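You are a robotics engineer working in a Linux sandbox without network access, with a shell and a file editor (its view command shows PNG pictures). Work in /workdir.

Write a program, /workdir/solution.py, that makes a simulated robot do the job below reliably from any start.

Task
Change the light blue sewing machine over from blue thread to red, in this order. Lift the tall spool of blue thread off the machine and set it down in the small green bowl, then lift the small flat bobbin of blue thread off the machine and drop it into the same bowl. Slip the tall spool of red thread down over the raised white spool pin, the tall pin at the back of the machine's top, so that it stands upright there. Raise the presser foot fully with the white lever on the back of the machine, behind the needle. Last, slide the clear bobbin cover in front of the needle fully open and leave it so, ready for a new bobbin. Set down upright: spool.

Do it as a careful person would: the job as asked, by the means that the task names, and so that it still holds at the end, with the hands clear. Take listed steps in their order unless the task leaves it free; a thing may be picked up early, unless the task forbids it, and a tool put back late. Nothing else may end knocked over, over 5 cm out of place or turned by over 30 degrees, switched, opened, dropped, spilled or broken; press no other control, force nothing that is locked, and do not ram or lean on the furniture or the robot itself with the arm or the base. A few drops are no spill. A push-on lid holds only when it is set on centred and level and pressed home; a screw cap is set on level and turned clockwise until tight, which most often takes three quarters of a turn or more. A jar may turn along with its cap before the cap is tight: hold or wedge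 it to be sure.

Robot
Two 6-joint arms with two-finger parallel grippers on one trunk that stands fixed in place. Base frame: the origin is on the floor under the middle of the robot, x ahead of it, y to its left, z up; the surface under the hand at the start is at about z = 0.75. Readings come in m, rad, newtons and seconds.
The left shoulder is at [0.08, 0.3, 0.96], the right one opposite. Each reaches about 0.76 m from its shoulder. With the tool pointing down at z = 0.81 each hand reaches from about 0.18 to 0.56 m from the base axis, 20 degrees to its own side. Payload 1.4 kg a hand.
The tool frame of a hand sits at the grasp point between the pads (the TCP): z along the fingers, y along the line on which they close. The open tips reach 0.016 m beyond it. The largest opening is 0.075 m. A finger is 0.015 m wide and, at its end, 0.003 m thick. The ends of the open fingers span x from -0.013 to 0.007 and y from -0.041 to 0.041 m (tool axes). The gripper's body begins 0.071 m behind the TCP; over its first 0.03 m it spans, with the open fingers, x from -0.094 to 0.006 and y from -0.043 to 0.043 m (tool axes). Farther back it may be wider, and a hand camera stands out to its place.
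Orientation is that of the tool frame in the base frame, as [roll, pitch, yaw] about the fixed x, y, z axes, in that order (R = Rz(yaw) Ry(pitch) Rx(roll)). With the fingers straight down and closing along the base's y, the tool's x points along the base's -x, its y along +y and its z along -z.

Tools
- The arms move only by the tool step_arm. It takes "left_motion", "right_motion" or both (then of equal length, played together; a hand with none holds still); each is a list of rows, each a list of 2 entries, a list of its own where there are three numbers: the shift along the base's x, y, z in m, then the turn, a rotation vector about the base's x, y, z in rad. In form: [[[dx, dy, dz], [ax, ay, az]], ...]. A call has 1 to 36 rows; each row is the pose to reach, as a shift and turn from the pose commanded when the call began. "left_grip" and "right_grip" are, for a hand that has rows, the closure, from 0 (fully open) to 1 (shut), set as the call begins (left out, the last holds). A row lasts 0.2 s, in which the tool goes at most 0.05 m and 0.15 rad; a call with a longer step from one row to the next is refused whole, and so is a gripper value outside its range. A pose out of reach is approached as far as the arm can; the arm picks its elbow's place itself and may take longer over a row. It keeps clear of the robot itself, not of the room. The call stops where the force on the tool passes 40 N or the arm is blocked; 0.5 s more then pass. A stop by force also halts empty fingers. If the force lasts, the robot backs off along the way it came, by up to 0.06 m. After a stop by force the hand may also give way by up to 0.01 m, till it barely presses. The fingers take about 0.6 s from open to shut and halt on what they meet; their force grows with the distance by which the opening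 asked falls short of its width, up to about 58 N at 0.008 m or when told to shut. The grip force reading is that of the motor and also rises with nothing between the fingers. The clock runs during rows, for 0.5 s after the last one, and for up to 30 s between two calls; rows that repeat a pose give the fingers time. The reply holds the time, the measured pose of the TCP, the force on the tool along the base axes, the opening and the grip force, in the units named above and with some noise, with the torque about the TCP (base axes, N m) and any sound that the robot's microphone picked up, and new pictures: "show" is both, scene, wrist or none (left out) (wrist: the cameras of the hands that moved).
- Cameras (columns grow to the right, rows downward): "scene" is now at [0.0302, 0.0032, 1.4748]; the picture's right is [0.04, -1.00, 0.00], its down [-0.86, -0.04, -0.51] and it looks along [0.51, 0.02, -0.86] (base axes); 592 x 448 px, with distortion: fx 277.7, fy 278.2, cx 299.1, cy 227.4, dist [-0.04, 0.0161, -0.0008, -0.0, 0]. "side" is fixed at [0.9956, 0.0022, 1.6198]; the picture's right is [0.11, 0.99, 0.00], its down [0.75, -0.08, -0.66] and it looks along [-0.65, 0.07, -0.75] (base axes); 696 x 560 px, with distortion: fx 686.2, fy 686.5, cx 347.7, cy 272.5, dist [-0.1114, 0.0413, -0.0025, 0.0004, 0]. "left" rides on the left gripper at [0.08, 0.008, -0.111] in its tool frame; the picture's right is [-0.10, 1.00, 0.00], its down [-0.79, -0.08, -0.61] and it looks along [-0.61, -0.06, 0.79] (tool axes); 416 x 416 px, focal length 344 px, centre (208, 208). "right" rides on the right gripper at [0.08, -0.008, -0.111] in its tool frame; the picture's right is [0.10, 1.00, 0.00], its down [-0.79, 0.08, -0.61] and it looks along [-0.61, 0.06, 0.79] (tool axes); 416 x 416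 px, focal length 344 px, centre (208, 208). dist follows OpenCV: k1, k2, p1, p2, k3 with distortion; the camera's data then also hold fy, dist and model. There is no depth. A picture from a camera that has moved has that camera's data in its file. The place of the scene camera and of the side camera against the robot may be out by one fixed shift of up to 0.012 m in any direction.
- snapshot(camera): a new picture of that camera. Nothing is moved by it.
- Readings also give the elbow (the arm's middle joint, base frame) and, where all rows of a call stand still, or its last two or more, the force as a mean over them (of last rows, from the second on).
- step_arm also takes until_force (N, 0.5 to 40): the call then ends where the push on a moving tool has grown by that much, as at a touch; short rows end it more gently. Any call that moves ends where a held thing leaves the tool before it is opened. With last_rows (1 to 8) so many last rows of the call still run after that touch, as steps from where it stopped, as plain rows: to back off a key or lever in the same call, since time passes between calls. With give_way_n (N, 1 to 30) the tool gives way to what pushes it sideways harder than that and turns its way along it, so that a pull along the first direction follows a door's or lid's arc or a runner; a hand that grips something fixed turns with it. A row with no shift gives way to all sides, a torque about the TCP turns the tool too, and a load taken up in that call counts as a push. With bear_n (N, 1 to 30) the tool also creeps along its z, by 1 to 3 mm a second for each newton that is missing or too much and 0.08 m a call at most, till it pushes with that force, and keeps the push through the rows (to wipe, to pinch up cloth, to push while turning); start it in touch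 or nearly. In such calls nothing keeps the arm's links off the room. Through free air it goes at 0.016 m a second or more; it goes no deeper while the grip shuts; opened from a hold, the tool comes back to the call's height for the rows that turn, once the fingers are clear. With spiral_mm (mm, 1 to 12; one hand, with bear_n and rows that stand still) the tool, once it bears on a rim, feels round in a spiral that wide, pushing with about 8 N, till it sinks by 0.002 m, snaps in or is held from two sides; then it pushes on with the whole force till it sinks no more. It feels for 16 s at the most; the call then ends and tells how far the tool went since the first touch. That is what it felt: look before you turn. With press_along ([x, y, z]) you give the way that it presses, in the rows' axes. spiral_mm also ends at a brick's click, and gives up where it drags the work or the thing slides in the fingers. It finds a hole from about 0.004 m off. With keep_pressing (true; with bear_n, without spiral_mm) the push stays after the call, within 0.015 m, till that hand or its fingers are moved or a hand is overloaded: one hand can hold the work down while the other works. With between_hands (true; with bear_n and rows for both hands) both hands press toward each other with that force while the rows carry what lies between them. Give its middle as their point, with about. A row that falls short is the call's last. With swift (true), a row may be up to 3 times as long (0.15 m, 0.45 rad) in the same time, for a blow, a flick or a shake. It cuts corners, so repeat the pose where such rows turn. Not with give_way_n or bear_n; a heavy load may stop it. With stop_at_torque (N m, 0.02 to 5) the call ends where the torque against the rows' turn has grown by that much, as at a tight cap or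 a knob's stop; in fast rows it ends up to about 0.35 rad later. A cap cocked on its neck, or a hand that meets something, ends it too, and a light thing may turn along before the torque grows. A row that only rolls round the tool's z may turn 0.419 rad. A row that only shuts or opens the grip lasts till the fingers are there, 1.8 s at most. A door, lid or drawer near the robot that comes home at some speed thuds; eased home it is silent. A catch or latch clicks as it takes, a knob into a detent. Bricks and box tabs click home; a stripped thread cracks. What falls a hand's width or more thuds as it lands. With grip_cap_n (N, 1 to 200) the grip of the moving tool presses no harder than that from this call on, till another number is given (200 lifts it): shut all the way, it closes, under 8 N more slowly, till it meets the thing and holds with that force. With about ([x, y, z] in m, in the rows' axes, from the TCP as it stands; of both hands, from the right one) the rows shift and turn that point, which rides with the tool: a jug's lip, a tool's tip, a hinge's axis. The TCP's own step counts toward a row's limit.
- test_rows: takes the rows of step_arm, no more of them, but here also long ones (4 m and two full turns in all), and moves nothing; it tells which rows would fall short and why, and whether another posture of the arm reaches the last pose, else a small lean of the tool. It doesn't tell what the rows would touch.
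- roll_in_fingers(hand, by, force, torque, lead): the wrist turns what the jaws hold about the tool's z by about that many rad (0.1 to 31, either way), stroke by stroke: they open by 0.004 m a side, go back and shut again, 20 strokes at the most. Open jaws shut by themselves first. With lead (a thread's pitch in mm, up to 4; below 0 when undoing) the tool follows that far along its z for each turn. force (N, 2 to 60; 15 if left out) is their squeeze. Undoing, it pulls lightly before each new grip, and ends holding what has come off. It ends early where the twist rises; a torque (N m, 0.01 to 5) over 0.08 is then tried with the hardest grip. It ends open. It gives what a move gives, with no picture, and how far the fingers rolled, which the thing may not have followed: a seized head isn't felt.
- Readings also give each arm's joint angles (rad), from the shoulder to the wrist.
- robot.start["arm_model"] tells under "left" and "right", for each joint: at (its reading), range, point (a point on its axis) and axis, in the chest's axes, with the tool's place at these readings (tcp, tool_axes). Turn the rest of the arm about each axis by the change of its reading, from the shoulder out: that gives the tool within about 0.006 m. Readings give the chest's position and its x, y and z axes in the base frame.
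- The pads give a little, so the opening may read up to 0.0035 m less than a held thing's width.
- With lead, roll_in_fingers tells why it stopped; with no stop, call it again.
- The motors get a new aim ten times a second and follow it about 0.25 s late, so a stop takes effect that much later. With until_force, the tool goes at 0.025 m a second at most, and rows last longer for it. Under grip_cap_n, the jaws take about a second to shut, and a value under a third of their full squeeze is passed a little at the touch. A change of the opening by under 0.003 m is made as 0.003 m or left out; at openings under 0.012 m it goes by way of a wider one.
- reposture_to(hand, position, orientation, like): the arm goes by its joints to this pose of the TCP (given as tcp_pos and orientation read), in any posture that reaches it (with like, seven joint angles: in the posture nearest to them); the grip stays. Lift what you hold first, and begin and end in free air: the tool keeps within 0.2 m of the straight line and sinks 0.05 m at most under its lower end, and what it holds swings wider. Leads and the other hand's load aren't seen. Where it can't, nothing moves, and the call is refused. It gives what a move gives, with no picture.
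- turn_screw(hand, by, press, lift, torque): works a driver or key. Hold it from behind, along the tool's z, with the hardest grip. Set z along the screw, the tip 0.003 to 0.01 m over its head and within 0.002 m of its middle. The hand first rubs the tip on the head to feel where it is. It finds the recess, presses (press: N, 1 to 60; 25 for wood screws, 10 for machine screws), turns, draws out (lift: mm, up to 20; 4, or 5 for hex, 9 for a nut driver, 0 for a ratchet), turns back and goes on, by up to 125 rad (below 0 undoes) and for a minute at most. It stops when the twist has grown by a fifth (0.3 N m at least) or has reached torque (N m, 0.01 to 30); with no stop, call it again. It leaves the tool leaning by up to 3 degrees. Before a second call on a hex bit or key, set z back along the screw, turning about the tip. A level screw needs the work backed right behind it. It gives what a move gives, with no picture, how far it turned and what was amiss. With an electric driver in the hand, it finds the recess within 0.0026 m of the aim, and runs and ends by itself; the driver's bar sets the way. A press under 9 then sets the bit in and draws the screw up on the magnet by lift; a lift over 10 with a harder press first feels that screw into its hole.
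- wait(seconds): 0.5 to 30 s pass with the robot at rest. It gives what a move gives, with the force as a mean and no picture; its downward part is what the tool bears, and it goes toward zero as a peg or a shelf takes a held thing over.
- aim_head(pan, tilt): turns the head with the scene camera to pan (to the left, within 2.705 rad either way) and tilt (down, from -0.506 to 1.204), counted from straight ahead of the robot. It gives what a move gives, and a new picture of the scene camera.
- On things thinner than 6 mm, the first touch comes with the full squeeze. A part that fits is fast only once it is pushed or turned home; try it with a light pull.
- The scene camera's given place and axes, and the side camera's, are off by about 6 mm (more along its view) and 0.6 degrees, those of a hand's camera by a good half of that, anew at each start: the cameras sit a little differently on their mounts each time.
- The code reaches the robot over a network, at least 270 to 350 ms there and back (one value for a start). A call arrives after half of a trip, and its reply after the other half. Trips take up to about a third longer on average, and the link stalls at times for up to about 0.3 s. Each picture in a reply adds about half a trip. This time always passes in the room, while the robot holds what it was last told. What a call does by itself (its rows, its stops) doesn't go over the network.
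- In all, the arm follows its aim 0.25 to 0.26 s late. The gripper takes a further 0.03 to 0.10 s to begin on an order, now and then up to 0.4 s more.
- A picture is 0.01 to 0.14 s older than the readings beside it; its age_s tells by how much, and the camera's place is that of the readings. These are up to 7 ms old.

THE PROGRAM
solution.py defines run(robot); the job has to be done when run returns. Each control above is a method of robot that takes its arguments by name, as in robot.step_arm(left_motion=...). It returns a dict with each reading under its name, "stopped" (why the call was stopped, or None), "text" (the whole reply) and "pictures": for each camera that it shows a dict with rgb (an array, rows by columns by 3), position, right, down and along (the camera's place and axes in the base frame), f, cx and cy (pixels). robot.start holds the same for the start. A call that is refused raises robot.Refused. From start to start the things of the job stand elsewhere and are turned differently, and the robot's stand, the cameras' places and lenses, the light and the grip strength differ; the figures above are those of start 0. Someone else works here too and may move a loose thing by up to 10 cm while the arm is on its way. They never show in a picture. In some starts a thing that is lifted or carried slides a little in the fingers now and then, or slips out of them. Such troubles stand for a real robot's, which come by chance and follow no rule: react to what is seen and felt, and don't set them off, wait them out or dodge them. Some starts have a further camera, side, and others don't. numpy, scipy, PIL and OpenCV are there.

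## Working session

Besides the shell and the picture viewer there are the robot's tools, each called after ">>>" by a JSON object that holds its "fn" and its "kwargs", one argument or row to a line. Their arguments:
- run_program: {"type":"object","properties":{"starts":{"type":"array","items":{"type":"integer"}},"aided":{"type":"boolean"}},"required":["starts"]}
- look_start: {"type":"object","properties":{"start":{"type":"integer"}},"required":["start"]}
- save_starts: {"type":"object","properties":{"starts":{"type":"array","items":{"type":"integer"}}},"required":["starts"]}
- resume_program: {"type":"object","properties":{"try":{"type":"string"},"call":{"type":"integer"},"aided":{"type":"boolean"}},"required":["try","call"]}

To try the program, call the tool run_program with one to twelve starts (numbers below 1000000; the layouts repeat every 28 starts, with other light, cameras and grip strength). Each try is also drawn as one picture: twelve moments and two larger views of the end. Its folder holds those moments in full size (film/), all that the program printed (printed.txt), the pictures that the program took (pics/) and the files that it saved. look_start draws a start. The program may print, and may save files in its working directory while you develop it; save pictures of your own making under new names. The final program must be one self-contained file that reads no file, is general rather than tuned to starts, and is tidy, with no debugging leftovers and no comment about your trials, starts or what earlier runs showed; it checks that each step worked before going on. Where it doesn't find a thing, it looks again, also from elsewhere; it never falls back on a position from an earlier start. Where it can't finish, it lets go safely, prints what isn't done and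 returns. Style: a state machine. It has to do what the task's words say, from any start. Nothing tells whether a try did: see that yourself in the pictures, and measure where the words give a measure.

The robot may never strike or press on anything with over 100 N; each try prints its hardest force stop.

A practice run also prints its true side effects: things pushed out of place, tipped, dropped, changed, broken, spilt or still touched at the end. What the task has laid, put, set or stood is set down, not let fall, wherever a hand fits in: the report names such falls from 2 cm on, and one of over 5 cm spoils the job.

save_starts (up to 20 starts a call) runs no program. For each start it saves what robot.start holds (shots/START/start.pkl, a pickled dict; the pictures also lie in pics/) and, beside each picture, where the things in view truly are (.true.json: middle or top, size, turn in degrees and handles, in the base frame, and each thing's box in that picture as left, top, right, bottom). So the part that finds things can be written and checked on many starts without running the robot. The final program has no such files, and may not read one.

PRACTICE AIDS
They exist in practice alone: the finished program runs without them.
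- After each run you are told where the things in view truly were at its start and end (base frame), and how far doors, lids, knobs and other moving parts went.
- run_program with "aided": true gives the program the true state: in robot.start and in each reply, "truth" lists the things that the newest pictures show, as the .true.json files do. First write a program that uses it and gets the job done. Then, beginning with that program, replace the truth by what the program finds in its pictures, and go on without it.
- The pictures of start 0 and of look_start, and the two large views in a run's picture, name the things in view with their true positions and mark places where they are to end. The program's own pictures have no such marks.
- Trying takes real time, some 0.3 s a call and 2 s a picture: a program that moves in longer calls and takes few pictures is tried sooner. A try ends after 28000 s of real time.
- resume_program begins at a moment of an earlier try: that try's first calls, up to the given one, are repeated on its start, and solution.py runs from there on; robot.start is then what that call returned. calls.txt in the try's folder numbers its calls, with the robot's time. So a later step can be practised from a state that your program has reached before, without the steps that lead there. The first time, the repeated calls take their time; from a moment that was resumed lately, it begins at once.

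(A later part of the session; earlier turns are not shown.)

```bash
cd /workdir; mkdir -p dev; cat > dev/ls.py <<'E'
import json,glob,pickle,numpy as np
for s in range(40):
    try: st=pickle.load(open(f'shots/{s}/start.pkl','rb'))
    except Exception as e: continue
    T=[]
    for f in glob.glob(f'shots/{s}/pics/*.true.json'):
        for t in json.load(open(f))['things']:
            k=(t['name'],tuple(t.get('centre',t.get('top'))))
            if k not in [x[0] for x in T]: T.append((k,t))
    print('==',s,list(st['pictures'].keys()), np.round(st['chest position'],3) if 'chest position' in st else '')
    for k,t in sorted(T,key=lambda x:x[0]):
        if t['name'] in('sewing machine','small bowl','thread spool','wound bobbin'):
            print('   ',t['name'],t['centre'],t['size'],t['yaw'])
    if s==0:
        for k,v in st.items():
            if k!='pictures': print(k,v)
E
python3 dev/ls.py
```

```text
== 0 ['scene', 'right', 'left', 'side'] [0.   0.   0.96]
    sewing machine [0.523, 0.087, 0.875] [0.272, 0.109, 0.251] 0.0
    small bowl [0.316, -0.1, 0.773] [0.12, 0.117, 0.046] 160.0
    thread spool [0.6, 0.117, 1.008] [0.026, 0.026, 0.044] 0.0
    thread spool [0.625, 0.23, 0.772] [0.026, 0.026, 0.044] -126.0
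    wound bobbin [0.485, -0.08, 0.756] [0.02, 0.02, 0.012] 0.0
    wound bobbin [0.62, 0.094, 0.996] [0.02, 0.02, 0.012] 0.0
stopped None
text time: 0.0
left_tcp_pos: [0.3975, 0.2994, 0.8858]
left_orientation: [3.136, 0.002, 3.133]
left_contact_force: [-1.2, -0.1, -0.1]
left_moment: [0.0, 0.02, 0.0]
left_finger_gap: 0.0751
left_grasp_force: 0.0
left_joint angles: [0.003, 0.464, 0.0, 1.627, 1.047, 1.576, -0.005]
left_elbow: [0.1979, 0.299, 1.196]
right_tcp_pos: [0.3962, -0.3024, 0.8845]
right_orientation: [-3.136, -0.002, -3.14]
right_contact_force: [-0.2, -1.0, 0.4]
right_moment: [0.02, -0.02, 0.01]
right_finger_gap: 0.0751
right_grasp_force: 0.1
right_joint angles: [-0.003, 0.466, 0.0, 1.63, 1.047, 1.576, -0.005]
right_elbow: [0.199, -0.3009, 1.1961]
chest position: [0.0, 0.0, 0.9599]
chest axes: [[1.0, 0.0, 0.0], [0.0, 1.0, 0.0], [0.0, 0.0, 1.0]]
head pan, tilt: [0.042, 1.038]
time 0.0
left_tcp_pos [0.3975, 0.2994, 0.8858]
left_orientation [3.136, 0.002, 3.133]
left_contact_force [-1.2, -0.1, -0.1]
left_moment [0.0, 0.02, 0.0]
left_finger_gap 0.0751
left_grasp_force 0.0
left_joint angles [0.003, 0.464, 0.0, 1.627, 1.047, 1.576, -0.005]
left_elbow [0.1979, 0.299, 1.196]
right_tcp_pos [0.3962, -0.3024, 0.8845]
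right_orientation [-3.136, -0.002, -3.14]
right_contact_force [-0.2, -1.0, 0.4]
right_moment [0.02, -0.02, 0.01]
right_finger_gap 0.0751
right_grasp_force 0.1
right_joint angles [-0.003, 0.466, 0.0, 1.63, 1.047, 1.576, -0.005]
right_elbow [0.199, -0.3009, 1.1961]
chest position [0.0, 0.0, 0.9599]
chest axes [[1.0, 0.0, 0.0], [0.0, 1.0, 0.0], [0.0, 0.0, 1.0]]
head pan, tilt [0.042, 1.038]
arm_model {'left': {'at': [0.00436, 0.46478, 0.0, 1.6263, 1.0479, 1.57551, -0.00471], 'range': [[-2.58309, 3.01942], [-1.53589, 2.05949], [0.0, 0.0], [0.03491, 3.05433], [-1.53589, 1.53589], [0.03491, 3.10669], [-2.05949, 2.05949]], 'point': [[0.06, 0.3, -0.0409], [0.08, 0.2999, 0.0], [0.08, 0.2999, 0.0], [0.1983, 0.2994, 0.236], [0.4408, 0.2983, 0.1662], [0.4804, 0.2982, 0.0923], [0.441, 0.2985, 0.0569]], 'axis': [[0.0, 0.0, -1.0], [0.0044, 1.0, 0.0], [0.0, 0.0, 0.0], [0.0044, 1.0, 0.0], [0.0044, 1.0, 0.0], [1.0, -0.0044, 0.0026], [-0.0026, -0.0047, 1.0]], 'slides': [False, False, False, False, False, False, False], 'tcp': [0.3974, 0.2995, -0.0742], 'tool_axes': [[-1.0, 0.009, -0.0026], [0.009, 0.9999, 0.0047], [0.0026, 0.0047, -1.0]]}, 'right': {'at': [-0.00401, 0.4667, 0.0, 1.63014, 1.04667, 1.57673, -0.00541], 'range': [[-2.58309, 3.01942], [-1.53589, 2.05949], [0.0, 0.0], [0.03491, 3.05433], [-1.53589, 1.53589], [0.03491, 3.10669], [-2.05949, 2.05949]], 'point': [[0.06, -0.3, -0.0409], [0.08, -0.3001, 0.0], [0.08, -0.3001, 0.0], [0.1988, -0.3005, 0.2358], [0.4408, -0.3015, 0.1647], [0.4801, -0.3017, 0.0906], [0.4406, -0.3017, 0.0554]], 'axis': [[0.0, 0.0, 1.0], [0.004, 1.0, 0.0], [0.0, 0.0, 0.0], [0.004, 1.0, 0.0], [0.004, 1.0, 0.0], [-1.0, 0.004, 0.0018], [-0.0018, -0.0058, -1.0]], 'slides': [False, False, False, False, False, False, False], 'tcp': [0.3963, -0.3026, -0.0755], 'tool_axes':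 [[-1.0, -0.0014, 0.0018], [-0.0014, 1.0, -0.0058], [-0.0018, -0.0058, -1.0]]}}
== 1 ['scene', 'right', 'left', 'side'] [ 0.   -0.    0.96]
    sewing machine [0.573, -0.063, 0.875] [0.272, 0.109, 0.251] 0.0
    small bowl [0.299, -0.136, 0.773] [0.12, 0.117, 0.046] -130.0
    thread spool [0.65, -0.033, 1.008] [0.026, 0.026, 0.044] 0.0
    thread spool [0.673, 0.086, 0.772] [0.026, 0.026, 0.044] -74.0
    thread spool [0.725, -0.34, 0.772] [0.026, 0.026, 0.044] 0.0
    wound bobbin [0.535, -0.23, 0.756] [0.02, 0.02, 0.012] 0.0
    wound bobbin [0.67, -0.056, 0.996] [0.02, 0.02, 0.012] 0.0
== 2 ['scene', 'right', 'left', 'side'] [-0.   -0.    0.96]
    sewing machine [0.573, -0.063, 0.875] [0.272, 0.109, 0.251] 0.0
    small bowl [0.287, -0.056, 0.773] [0.12, 0.117, 0.046] 80.0
    thread spool [0.65, -0.033, 1.008] [0.026, 0.026, 0.044] 0.0
    thread spool [0.713, 0.112, 0.772] [0.026, 0.026, 0.044] 7.0
    thread spool [0.725, -0.34, 0.772] [0.026, 0.026, 0.044] 0.0
    wound bobbin [0.535, -0.23, 0.756] [0.02, 0.02, 0.012] 0.0
    wound bobbin [0.67, -0.056, 0.996] [0.02, 0.02, 0.012] 0.0
== 3 ['scene', 'right', 'left', 'side'] [-0.   -0.    0.96]
    sewing machine [0.573, -0.113, 0.875] [0.272, 0.109, 0.251] 0.0
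    small bowl [0.29, -0.19, 0.773] [0.12, 0.117, 0.046] 158.0
    thread spool [0.65, -0.083, 1.008] [0.026, 0.026, 0.044] 0.0
    thread spool [0.674, -0.029, 0.772] [0.026, 0.026, 0.044] 148.0
    thread spool [0.725, -0.39, 0.772] [0.026, 0.026, 0.044] 0.0
    wound bobbin [0.535, -0.28, 0.756] [0.02, 0.02, 0.012] 0.0
    wound bobbin [0.67, -0.106, 0.996] [0.02, 0.02, 0.012] 0.0
== 4 ['scene', 'right', 'left', 'side'] [ 0.   -0.    0.96]
    sewing machine [0.521, 0.36, 0.875] [0.272, 0.109, 0.251] 45.0
    small bowl [0.439, 0.103, 0.773] [0.12, 0.117, 0.046] -45.0
    thread spool [0.494, 0.574, 0.772] [0.026, 0.026, 0.044] 68.0
    thread spool [0.554, 0.436, 1.008] [0.026, 0.026, 0.044] 45.0
    wound bobbin [0.584, 0.434, 0.996] [0.02, 0.02, 0.012] 45.0
    wound bobbin [0.612, 0.216, 0.756] [0.02, 0.02, 0.012] 45.0
== 5 ['scene', 'right', 'left', 'side'] [-0.    0.    0.96]
    sewing machine [0.573, -0.113, 0.875] [0.272, 0.109, 0.251] 0.0
    small bowl [0.3, -0.06, 0.773] [0.12, 0.117, 0.046] -71.0
    thread spool [0.65, -0.083, 1.008] [0.026, 0.026, 0.044] 0.0
    thread spool [0.686, 0.023, 0.772] [0.026, 0.026, 0.044] -77.0
    thread spool [0.725, -0.39, 0.772] [0.026, 0.026, 0.044] 0.0
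    wound bobbin [0.535, -0.28, 0.756] [0.02, 0.02, 0.012] 0.0
    wound bobbin [0.67, -0.106, 0.996] [0.02, 0.02, 0.012] 0.0
== 6 ['scene', 'right', 'left', 'side'] [-0.   -0.    0.96]
    sewing machine [0.573, -0.113, 0.875] [0.272, 0.109, 0.251] 0.0
    small bowl [0.406, -0.252, 0.773] [0.12, 0.117, 0.046] -3.0
    thread spool [0.65, -0.083, 1.008] [0.026, 0.026, 0.044] 0.0
    thread spool [0.669, -0.001, 0.772] [0.026, 0.026, 0.044] 4.0
    thread spool [0.725, -0.39, 0.772] [0.026, 0.026, 0.044] 0.0
    wound bobbin [0.535, -0.28, 0.756] [0.02, 0.02, 0.012] 0.0
    wound bobbin [0.67, -0.106, 0.996] [0.02, 0.02, 0.012] 0.0
== 7 ['scene', 'right', 'left', 'side'] [-0.   -0.    0.96]
    sewing machine [0.573, -0.013, 0.875] [0.272, 0.109, 0.251] 0.0
    small bowl [0.322, -0.165, 0.773] [0.12, 0.117, 0.046] 104.0
    thread spool [0.65, 0.017, 1.008] [0.026, 0.026, 0.044] 0.0
    thread spool [0.677, 0.135, 0.772] [0.026, 0.026, 0.044] -92.0
    thread spool [0.725, -0.29, 0.772] [0.026, 0.026, 0.044] 0.0
    wound bobbin [0.535, -0.18, 0.756] [0.02, 0.02, 0.012] 0.0
    wound bobbin [0.67, -0.006, 0.996] [0.02, 0.02, 0.012] 0.0
== 8 ['scene', 'right', 'left', 'side'] [0.   0.   0.96]
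    sewing machine [0.573, -0.063, 0.875] [0.272, 0.109, 0.251] 0.0
    small bowl [0.306, -0.103, 0.773] [0.12, 0.117, 0.046] 13.0
    thread spool [0.65, -0.033, 1.008] [0.026, 0.026, 0.044] 0.0
    thread spool [0.691, 0.116, 0.772] [0.026, 0.026, 0.044] -77.0
    thread spool [0.725, -0.34, 0.772] [0.026, 0.026, 0.044] 0.0
    wound bobbin [0.535, -0.23, 0.756] [0.02, 0.02, 0.012] 0.0
    wound bobbin [0.67, -0.056, 0.996] [0.02, 0.02, 0.012] 0.0
== 9 ['scene', 'right', 'left', 'side'] [ 0.   -0.    0.96]
    sewing machine [0.573, -0.063, 0.875] [0.272, 0.109, 0.251] 0.0
    small bowl [0.332, -0.178, 0.773] [0.12, 0.117, 0.046] -52.0
    thread spool [0.65, -0.033, 1.008] [0.026, 0.026, 0.044] 0.0
    thread spool [0.691, 0.018, 0.772] [0.026, 0.026, 0.044] -174.0
    thread spool [0.725, -0.34, 0.772] [0.026, 0.026, 0.044] 0.0
    wound bobbin [0.535, -0.23, 0.756] [0.02, 0.02, 0.012] 0.0
    wound bobbin [0.67, -0.056, 0.996] [0.02, 0.02, 0.012] 0.0
== 10 ['scene', 'right', 'left', 'side'] [ 0.   -0.    0.96]
    sewing machine [0.573, -0.063, 0.875] [0.272, 0.109, 0.251] 0.0
    small bowl [0.335, -0.189, 0.773] [0.12, 0.117, 0.046] -94.0
    thread spool [0.65, -0.033, 1.008] [0.026, 0.026, 0.044] 0.0
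    thread spool [0.713, 0.114, 0.772] [0.026, 0.026, 0.044] -57.0
    thread spool [0.725, -0.34, 0.772] [0.026, 0.026, 0.044] 0.0
    wound bobbin [0.535, -0.23, 0.756] [0.02, 0.02, 0.012] 0.0
    wound bobbin [0.67, -0.056, 0.996] [0.02, 0.02, 0.012] 0.0
== 11 ['scene', 'right', 'left', 'side'] [0.   0.   0.96]
    sewing machine [0.573, -0.113, 0.875] [0.272, 0.109, 0.251] 0.0
    small bowl [0.288, -0.209, 0.773] [0.12, 0.117, 0.046] -92.0
    thread spool [0.65, -0.083, 1.008] [0.026, 0.026, 0.044] 0.0
    thread spool [0.717, 0.064, 0.772] [0.026, 0.026, 0.044] -46.0
    thread spool [0.725, -0.39, 0.772] [0.026, 0.026, 0.044] 0.0
    wound bobbin [0.535, -0.28, 0.756] [0.02, 0.02, 0.012] 0.0
    wound bobbin [0.67, -0.106, 0.996] [0.02, 0.02, 0.012] 0.0
== 12 ['scene', 'right', 'left', 'side'] [ 0.   -0.    0.96]
    sewing machine [0.573, -0.013, 0.875] [0.272, 0.109, 0.251] 0.0
    small bowl [0.34, -0.201, 0.773] [0.12, 0.117, 0.046] -130.0
    thread spool [0.65, 0.017, 1.008] [0.026, 0.026, 0.044] 0.0
    thread spool [0.695, 0.133, 0.772] [0.026, 0.026, 0.044] 41.0
    thread spool [0.725, -0.29, 0.772] [0.026, 0.026, 0.044] 0.0
    wound bobbin [0.535, -0.18, 0.756] [0.02, 0.02, 0.012] 0.0
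    wound bobbin [0.67, -0.006, 0.996] [0.02, 0.02, 0.012] 0.0
== 13 ['scene', 'right', 'left', 'side'] [-0.    0.    0.96]
    sewing machine [0.573, -0.013, 0.875] [0.272, 0.109, 0.251] 0.0
    small bowl [0.388, -0.155, 0.773] [0.12, 0.117, 0.046] 13.0
    thread spool [0.65, 0.017, 1.008] [0.026, 0.026, 0.044] 0.0
    thread spool [0.67, 0.152, 0.772] [0.026, 0.026, 0.044] -98.0
    thread spool [0.725, -0.29, 0.772] [0.026, 0.026, 0.044] 0.0
    wound bobbin [0.535, -0.18, 0.756] [0.02, 0.02, 0.012] 0.0
    wound bobbin [0.67, -0.006, 0.996] [0.02, 0.02, 0.012] 0.0
== 14 ['scene', 'right', 'left', 'side'] [-0.    0.    0.96]
    sewing machine [0.623, -0.013, 0.875] [0.272, 0.109, 0.251] 0.0
    small bowl [0.383, -0.085, 0.773] [0.12, 0.117, 0.046] 98.0
    thread spool [0.7, 0.017, 1.008] [0.026, 0.026, 0.044] 0.0
    thread spool [0.739, 0.143, 0.772] [0.026, 0.026, 0.044] 23.0
    thread spool [0.775, -0.29, 0.772] [0.026, 0.026, 0.044] 0.0
    wound bobbin [0.585, -0.18, 0.756] [0.02, 0.02, 0.012] 0.0
    wound bobbin [0.72, -0.006, 0.996] [0.02, 0.02, 0.012] 0.0
== 15 ['scene', 'right', 'left', 'side'] [-0.   -0.    0.96]
    sewing machine [0.573, -0.063, 0.875] [0.272, 0.109, 0.251] 0.0
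    small bowl [0.29, -0.074, 0.773] [0.12, 0.117, 0.046] 137.0
    thread spool [0.65, -0.033, 1.008] [0.026, 0.026, 0.044] 0.0
    thread spool [0.674, 0.1, 0.772] [0.026, 0.026, 0.044] -102.0
    thread spool [0.725, -0.34, 0.772] [0.026, 0.026, 0.044] 0.0
    wound bobbin [0.535, -0.23, 0.756] [0.02, 0.02, 0.012] 0.0
    wound bobbin [0.67, -0.056, 0.996] [0.02, 0.02, 0.012] 0.0
== 16 ['scene', 'right', 'left', 'side'] [-0.    0.    0.96]
    sewing machine [0.573, -0.113, 0.875] [0.272, 0.109, 0.251] 0.0
    small bowl [0.337, -0.112, 0.773] [0.12, 0.117, 0.046] -92.0
    thread spool [0.65, -0.083, 1.008] [0.026, 0.026, 0.044] 0.0
    thread spool [0.71, 0.055, 0.772] [0.026, 0.026, 0.044] -80.0
    thread spool [0.725, -0.39, 0.772] [0.026, 0.026, 0.044] 0.0
    wound bobbin [0.535, -0.28, 0.756] [0.02, 0.02, 0.012] 0.0
    wound bobbin [0.67, -0.106, 0.996] [0.02, 0.02, 0.012] 0.0
== 17 ['scene', 'right', 'left', 'side'] [-0.    0.    0.96]
    sewing machine [0.573, -0.013, 0.875] [0.272, 0.109, 0.251] 0.0
    small bowl [0.337, 0.009, 0.773] [0.12, 0.117, 0.046] -10.0
    thread spool [0.65, 0.017, 1.008] [0.026, 0.026, 0.044] 0.0
    thread spool [0.693, 0.082, 0.772] [0.026, 0.026, 0.044] 153.0
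    thread spool [0.725, -0.29, 0.772] [0.026, 0.026, 0.044] 0.0
    wound bobbin [0.535, -0.18, 0.756] [0.02, 0.02, 0.012] 0.0
    wound bobbin [0.67, -0.006, 0.996] [0.02, 0.02, 0.012] 0.0
== 18 ['scene', 'right', 'left', 'side'] [0.   0.   0.96]
    sewing machine [0.573, -0.063, 0.875] [0.272, 0.109, 0.251] 0.0
    small bowl [0.312, -0.165, 0.773] [0.12, 0.117, 0.046] -45.0
    thread spool [0.65, -0.033, 1.008] [0.026, 0.026, 0.044] 0.0
    thread spool [0.668, 0.121, 0.772] [0.026, 0.026, 0.044] -82.0
    wound bobbin [0.535, -0.23, 0.756] [0.02, 0.02, 0.012] 0.0
    wound bobbin [0.67, -0.056, 0.996] [0.02, 0.02, 0.012] 0.0
== 19 ['scene', 'right', 'left', 'side'] [-0.   -0.    0.96]
    sewing machine [0.623, -0.013, 0.875] [0.272, 0.109, 0.251] 0.0
    small bowl [0.358, -0.058, 0.773] [0.12, 0.117, 0.046] -171.0
    thread spool [0.7, 0.017, 1.008] [0.026, 0.026, 0.044] 0.0
    thread spool [0.762, 0.137, 0.772] [0.026, 0.026, 0.044] 33.0
    thread spool [0.775, -0.29, 0.772] [0.026, 0.026, 0.044] 0.0
    wound bobbin [0.585, -0.18, 0.756] [0.02, 0.02, 0.012] 0.0
    wound bobbin [0.72, -0.006, 0.996] [0.02, 0.02, 0.012] 0.0
== 20 ['scene', 'right', 'left', 'side'] [ 0.   -0.    0.96]
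    sewing machine [0.623, -0.063, 0.875] [0.272, 0.109, 0.251] 0.0
    small bowl [0.337, -0.227, 0.773] [0.12, 0.117, 0.046] 165.0
    thread spool [0.7, -0.033, 1.008] [0.026, 0.026, 0.044] 0.0
    thread spool [0.741, 0.046, 0.772] [0.026, 0.026, 0.044] 154.0
    thread spool [0.775, -0.34, 0.772] [0.026, 0.026, 0.044] 0.0
    wound bobbin [0.585, -0.23, 0.756] [0.02, 0.02, 0.012] 0.0
    wound bobbin [0.72, -0.056, 0.996] [0.02, 0.02, 0.012] 0.0
== 21 ['scene', 'right', 'left', 'side'] [0.   0.   0.96]
    sewing machine [0.573, -0.113, 0.875] [0.272, 0.109, 0.251] 0.0
    small bowl [0.318, -0.114, 0.773] [0.12, 0.117, 0.046] -45.0
    thread spool [0.65, -0.083, 1.008] [0.026, 0.026, 0.044] 0.0
    thread spool [0.668, 0.019, 0.772] [0.026, 0.026, 0.044] 143.0
    thread spool [0.725, -0.39, 0.772] [0.026, 0.026, 0.044] 0.0
    wound bobbin [0.535, -0.28, 0.756] [0.02, 0.02, 0.012] 0.0
    wound bobbin [0.67, -0.106, 0.996] [0.02, 0.02, 0.012] 0.0
== 22 ['scene', 'right', 'left', 'side'] [-0.   -0.    0.96]
    sewing machine [0.573, -0.063, 0.875] [0.272, 0.109, 0.251] 0.0
    small bowl [0.313, -0.071, 0.773] [0.12, 0.117, 0.046] 179.0
    thread spool [0.65, -0.033, 1.008] [0.026, 0.026, 0.044] 0.0
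    thread spool [0.679, 0.035, 0.772] [0.026, 0.026, 0.044] 163.0
    thread spool [0.725, -0.34, 0.772] [0.026, 0.026, 0.044] 0.0
    wound bobbin [0.535, -0.23, 0.756] [0.02, 0.02, 0.012] 0.0
    wound bobbin [0.67, -0.056, 0.996] [0.02, 0.02, 0.012] 0.0
== 23 ['scene', 'right', 'left', 'side'] [-0.   -0.    0.96]
    sewing machine [0.623, -0.063, 0.875] [0.272, 0.109, 0.251] 0.0
    small bowl [0.377, -0.071, 0.773] [0.12, 0.117, 0.046] 99.0
    thread spool [0.7, -0.033, 1.008] [0.026, 0.026, 0.044] 0.0
    thread spool [0.735, 0.084, 0.772] [0.026, 0.026, 0.044] 97.0
    thread spool [0.775, -0.34, 0.772] [0.026, 0.026, 0.044] 0.0
    wound bobbin [0.585, -0.23, 0.756] [0.02, 0.02, 0.012] 0.0
    wound bobbin [0.72, -0.056, 0.996] [0.02, 0.02, 0.012] 0.0
== 24 ['scene', 'right', 'left', 'side'] [-0.   -0.    0.96]
    sewing machine [0.573, -0.013, 0.875] [0.272, 0.109, 0.251] 0.0
    small bowl [0.341, 0.034, 0.773] [0.12, 0.117, 0.046] 130.0
    thread spool [0.65, 0.017, 1.008] [0.026, 0.026, 0.044] 0.0
    thread spool [0.665, 0.105, 0.772] [0.026, 0.026, 0.044] -6.0
    thread spool [0.725, -0.29, 0.772] [0.026, 0.026, 0.044] 0.0
    wound bobbin [0.535, -0.18, 0.756] [0.02, 0.02, 0.012] 0.0
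    wound bobbin [0.67, -0.006, 0.996] [0.02, 0.02, 0.012] 0.0
== 25 ['scene', 'right', 'left', 'side'] [ 0.   -0.    0.96]
    sewing machine [0.573, -0.113, 0.875] [0.272, 0.109, 0.251] 0.0
    small bowl [0.362, -0.246, 0.773] [0.12, 0.117, 0.046] 85.0
    thread spool [0.65, -0.083, 1.008] [0.026, 0.026, 0.044] 0.0
    thread spool [0.679, 0.021, 0.772] [0.026, 0.026, 0.044] -10.0
    wound bobbin [0.535, -0.28, 0.756] [0.02, 0.02, 0.012] 0.0
    wound bobbin [0.67, -0.106, 0.996] [0.02, 0.02, 0.012] 0.0
== 26 ['scene', 'right', 'left', 'side'] [0.   0.   0.96]
    sewing machine [0.573, -0.113, 0.875] [0.272, 0.109, 0.251] 0.0
    small bowl [0.316, -0.128, 0.773] [0.12, 0.117, 0.046] -114.0
    thread spool [0.65, -0.083, 1.008] [0.026, 0.026, 0.044] 0.0
    thread spool [0.673, 0.024, 0.772] [0.026, 0.026, 0.044] 31.0
    thread spool [0.725, -0.39, 0.772] [0.026, 0.026, 0.044] 0.0
    wound bobbin [0.535, -0.28, 0.756] [0.02, 0.02, 0.012] 0.0
    wound bobbin [0.67, -0.106, 0.996] [0.02, 0.02, 0.012] 0.0
== 27 ['scene', 'right', 'left', 'side'] [0.   0.   0.96]
    sewing machine [0.623, -0.013, 0.875] [0.272, 0.109, 0.251] 0.0
    small bowl [0.363, -0.027, 0.773] [0.12, 0.117, 0.046] 137.0
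    thread spool [0.7, 0.017, 1.008] [0.026, 0.026, 0.044] 0.0
    thread spool [0.753, 0.088, 0.772] [0.026, 0.026, 0.044] -93.0
    thread spool [0.775, -0.29, 0.772] [0.026, 0.026, 0.044] 0.0
    wound bobbin [0.585, -0.18, 0.756] [0.02, 0.02, 0.012] 0.0
    wound bobbin [0.72, -0.006, 0.996] [0.02, 0.02, 0.012] 0.0
== 28 ['scene', 'right', 'left', 'side'] [0.   0.   0.96]
    sewing machine [0.523, 0.087, 0.875] [0.272, 0.109, 0.251] 0.0
    small bowl [0.316, -0.1, 0.773] [0.12, 0.117, 0.046] 160.0
    thread spool [0.6, 0.117, 1.008] [0.026, 0.026, 0.044] 0.0
    thread spool [0.625, 0.23, 0.772] [0.026, 0.026, 0.044] -126.0
    thread spool [0.675, -0.19, 0.772] [0.026, 0.026, 0.044] 0.0
    wound bobbin [0.485, -0.08, 0.756] [0.02, 0.02, 0.012] 0.0
    wound bobbin [0.62, 0.094, 0.996] [0.02, 0.02, 0.012] 0.0
== 29 ['scene', 'right', 'left', 'side'] [-0.   -0.    0.96]
    sewing machine [0.573, -0.063, 0.875] [0.272, 0.109, 0.251] 0.0
    small bowl [0.299, -0.136, 0.773] [0.12, 0.117, 0.046] -130.0
    thread spool [0.65, -0.033, 1.008] [0.026, 0.026, 0.044] 0.0
    thread spool [0.673, 0.086, 0.772] [0.026, 0.026, 0.044] -74.0
    thread spool [0.725, -0.34, 0.772] [0.026, 0.026, 0.044] 0.0
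    wound bobbin [0.535, -0.23, 0.756] [0.02, 0.02, 0.012] 0.0
    wound bobbin [0.67, -0.056, 0.996] [0.02, 0.02, 0.012] 0.0
== 30 ['scene', 'right', 'left', 'side'] [-0.    0.    0.96]
    sewing machine [0.573, -0.063, 0.875] [0.272, 0.109, 0.251] 0.0
    small bowl [0.287, -0.056, 0.773] [0.12, 0.117, 0.046] 80.0
    thread spool [0.65, -0.033, 1.008] [0.026, 0.026, 0.044] 0.0
    thread spool [0.713, 0.112, 0.772] [0.026, 0.026, 0.044] 7.0
    thread spool [0.725, -0.34, 0.772] [0.026, 0.026, 0.044] 0.0
    wound bobbin [0.535, -0.23, 0.756] [0.02, 0.02, 0.012] 0.0
    wound bobbin [0.67, -0.056, 0.996] [0.02, 0.02, 0.012] 0.0
== 31 ['scene', 'right', 'left', 'side'] [-0.   -0.    0.96]
    sewing machine [0.573, -0.113, 0.875] [0.272, 0.109, 0.251] 0.0
    small bowl [0.29, -0.19, 0.773] [0.12, 0.117, 0.046] 158.0
    thread spool [0.65, -0.083, 1.008] [0.026, 0.026, 0.044] 0.0
    thread spool [0.674, -0.029, 0.772] [0.026, 0.026, 0.044] 148.0
    wound bobbin [0.535, -0.28, 0.756] [0.02, 0.02, 0.012] 0.0
    wound bobbin [0.67, -0.106, 0.996] [0.02, 0.02, 0.012] 0.0
== 32 ['scene', 'right', 'left', 'side'] [-0.    0.    0.96]
    sewing machine [0.521, 0.36, 0.875] [0.272, 0.109, 0.251] 45.0
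    small bowl [0.439, 0.103, 0.773] [0.12, 0.117, 0.046] -45.0
    thread spool [0.494, 0.574, 0.772] [0.026, 0.026, 0.044] 68.0
    thread spool [0.554, 0.436, 1.008] [0.026, 0.026, 0.044] 45.0
    wound bobbin [0.584, 0.434, 0.996] [0.02, 0.02, 0.012] 45.0
    wound bobbin [0.612, 0.216, 0.756] [0.02, 0.02, 0.012] 45.0
== 33 ['scene', 'right', 'left', 'side'] [0.   0.   0.96]
    sewing machine [0.573, -0.113, 0.875] [0.272, 0.109, 0.251] 0.0
    small bowl [0.3, -0.06, 0.773] [0.12, 0.117, 0.046] -71.0
    thread spool [0.65, -0.083, 1.008] [0.026, 0.026, 0.044] 0.0
    thread spool [0.686, 0.023, 0.772] [0.026, 0.026, 0.044] -77.0
    wound bobbin [0.535, -0.28, 0.756] [0.02, 0.02, 0.012] 0.0
    wound bobbin [0.67, -0.106, 0.996] [0.02, 0.02, 0.012] 0.0
== 34 ['scene', 'right', 'left', 'side'] [0.   0.   0.96]
    sewing machine [0.573, -0.113, 0.875] [0.272, 0.109, 0.251] 0.0
    small bowl [0.406, -0.252, 0.773] [0.12, 0.117, 0.046] -3.0
    thread spool [0.65, -0.083, 1.008] [0.026, 0.026, 0.044] 0.0
    thread spool [0.669, -0.001, 0.772] [0.026, 0.026, 0.044] 4.0
    wound bobbin [0.535, -0.28, 0.756] [0.02, 0.02, 0.012] 0.0
    wound bobbin [0.67, -0.106, 0.996] [0.02, 0.02, 0.012] 0.0
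== 35 ['scene', 'right', 'left', 'side'] [0.   0.   0.96]
    sewing machine [0.573, -0.013, 0.875] [0.272, 0.109, 0.251] 0.0
    small bowl [0.322, -0.165, 0.773] [0.12, 0.117, 0.046] 104.0
    thread spool [0.65, 0.017, 1.008] [0.026, 0.026, 0.044] 0.0
    thread spool [0.677, 0.135, 0.772] [0.026, 0.026, 0.044] -92.0
    thread spool [0.725, -0.29, 0.772] [0.026, 0.026, 0.044] 0.0
    wound bobbin [0.535, -0.18, 0.756] [0.02, 0.02, 0.012] 0.0
    wound bobbin [0.67, -0.006, 0.996] [0.02, 0.02, 0.012] 0.0
== 36 ['scene', 'right', 'left', 'side'] [-0.    0.    0.96]
    sewing machine [0.573, -0.063, 0.875] [0.272, 0.109, 0.251] 0.0
    small bowl [0.306, -0.103, 0.773] [0.12, 0.117, 0.046] 13.0
    thread spool [0.65, -0.033, 1.008] [0.026, 0.026, 0.044] 0.0
    thread spool [0.691, 0.116, 0.772] [0.026, 0.026, 0.044] -77.0
    thread spool [0.725, -0.34, 0.772] [0.026, 0.026, 0.044] 0.0
    wound bobbin [0.535, -0.23, 0.756] [0.02, 0.02, 0.012] 0.0
    wound bobbin [0.67, -0.056, 0.996] [0.02, 0.02, 0.012] 0.0
== 37 ['scene', 'right', 'left', 'side'] [-0.    0.    0.96]
    sewing machine [0.573, -0.063, 0.875] [0.272, 0.109, 0.251] 0.0
    small bowl [0.332, -0.178, 0.773] [0.12, 0.117, 0.046] -52.0
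    thread spool [0.65, -0.033, 1.008] [0.026, 0.026, 0.044] 0.0
    thread spool [0.691, 0.018, 0.772] [0.026, 0.026, 0.044] -174.0
    wound bobbin [0.535, -0.23, 0.756] [0.02, 0.02, 0.012] 0.0
    wound bobbin [0.67, -0.056, 0.996] [0.02, 0.02, 0.012] 0.0
== 38 ['scene', 'right', 'left', 'side'] [-0.   -0.    0.96]
    sewing machine [0.573, -0.063, 0.875] [0.272, 0.109, 0.251] 0.0
    small bowl [0.335, -0.189, 0.773] [0.12, 0.117, 0.046] -94.0
    thread spool [0.65, -0.033, 1.008] [0.026, 0.026, 0.044] 0.0
    thread spool [0.713, 0.114, 0.772] [0.026, 0.026, 0.044] -57.0
    thread spool [0.725, -0.34, 0.772] [0.026, 0.026, 0.044] 0.0
    wound bobbin [0.535, -0.23, 0.756] [0.02, 0.02, 0.012] 0.0
    wound bobbin [0.67, -0.056, 0.996] [0.02, 0.02, 0.012] 0.0
== 39 ['scene', 'right', 'left', 'side'] [0.   0.   0.96]
    sewing machine [0.573, -0.113, 0.875] [0.272, 0.109, 0.251] 0.0
    small bowl [0.288, -0.209, 0.773] [0.12, 0.117, 0.046] -92.0
    thread spool [0.65, -0.083, 1.008] [0.026, 0.026, 0.044] 0.0
    thread spool [0.717, 0.064, 0.772] [0.026, 0.026, 0.044] -46.0
    thread spool [0.725, -0.39, 0.772] [0.026, 0.026, 0.044] 0.0
    wound bobbin [0.535, -0.28, 0.756] [0.02, 0.02, 0.012] 0.0
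    wound bobbin [0.67, -0.106, 0.996] [0.02, 0.02, 0.012] 0.0
```

```bash
cd /workdir; cat > dev/mont.py <<'E'
import sys,cv2,numpy as np
def mont(files,out,cols=3,scale=1.0,crop=None,labels=None):
    ims=[]
    for i,f in enumerate(files):
        im=cv2.imread(f) if isinstance(f,str) else f.copy()
        if crop: im=im[crop[1]:crop[3],crop[0]:crop[2]]
        im=cv2.resize(im,None,fx=scale,fy=scale,interpolation=cv2.INTER_CUBIC if scale>1 else cv2.INTER_AREA)
        l=labels[i] if labels else (f[-28:] if isinstance(f,str) else '')
        cv2.putText(im,str(l),(3,14),0,0.45,(0,255,255),1)
        ims.append(im)
    h=max(i.shape[0] for i in ims);w=max(i.shape[1] for i in ims)
    rows=(len(ims)+cols-1)//cols
    M=np.zeros((rows*h,cols*w,3),np.uint8)
    for k,im in enumerate(ims):
        M[k//cols*h:k//cols*h+im.shape[0],k%cols*w:k%cols*w+im.shape[1]]=im
    cv2.imwrite(out,M)
if __name__=='__main__':
    mont(sys.argv[4:],sys.argv[1],int(sys.argv[2]),float(sys.argv[3]))
E
python3 dev/mont.py /tmp/m.png 3 1 shots/{1,3,4,6,14,17,19,20,32}/pics/000_scene.png;  python3 dev/mont.py /tmp/m2.png 3 0.9 shots/{1,3,4,6,14,19}/pics/000_side.png
```

```text
(no output)
```

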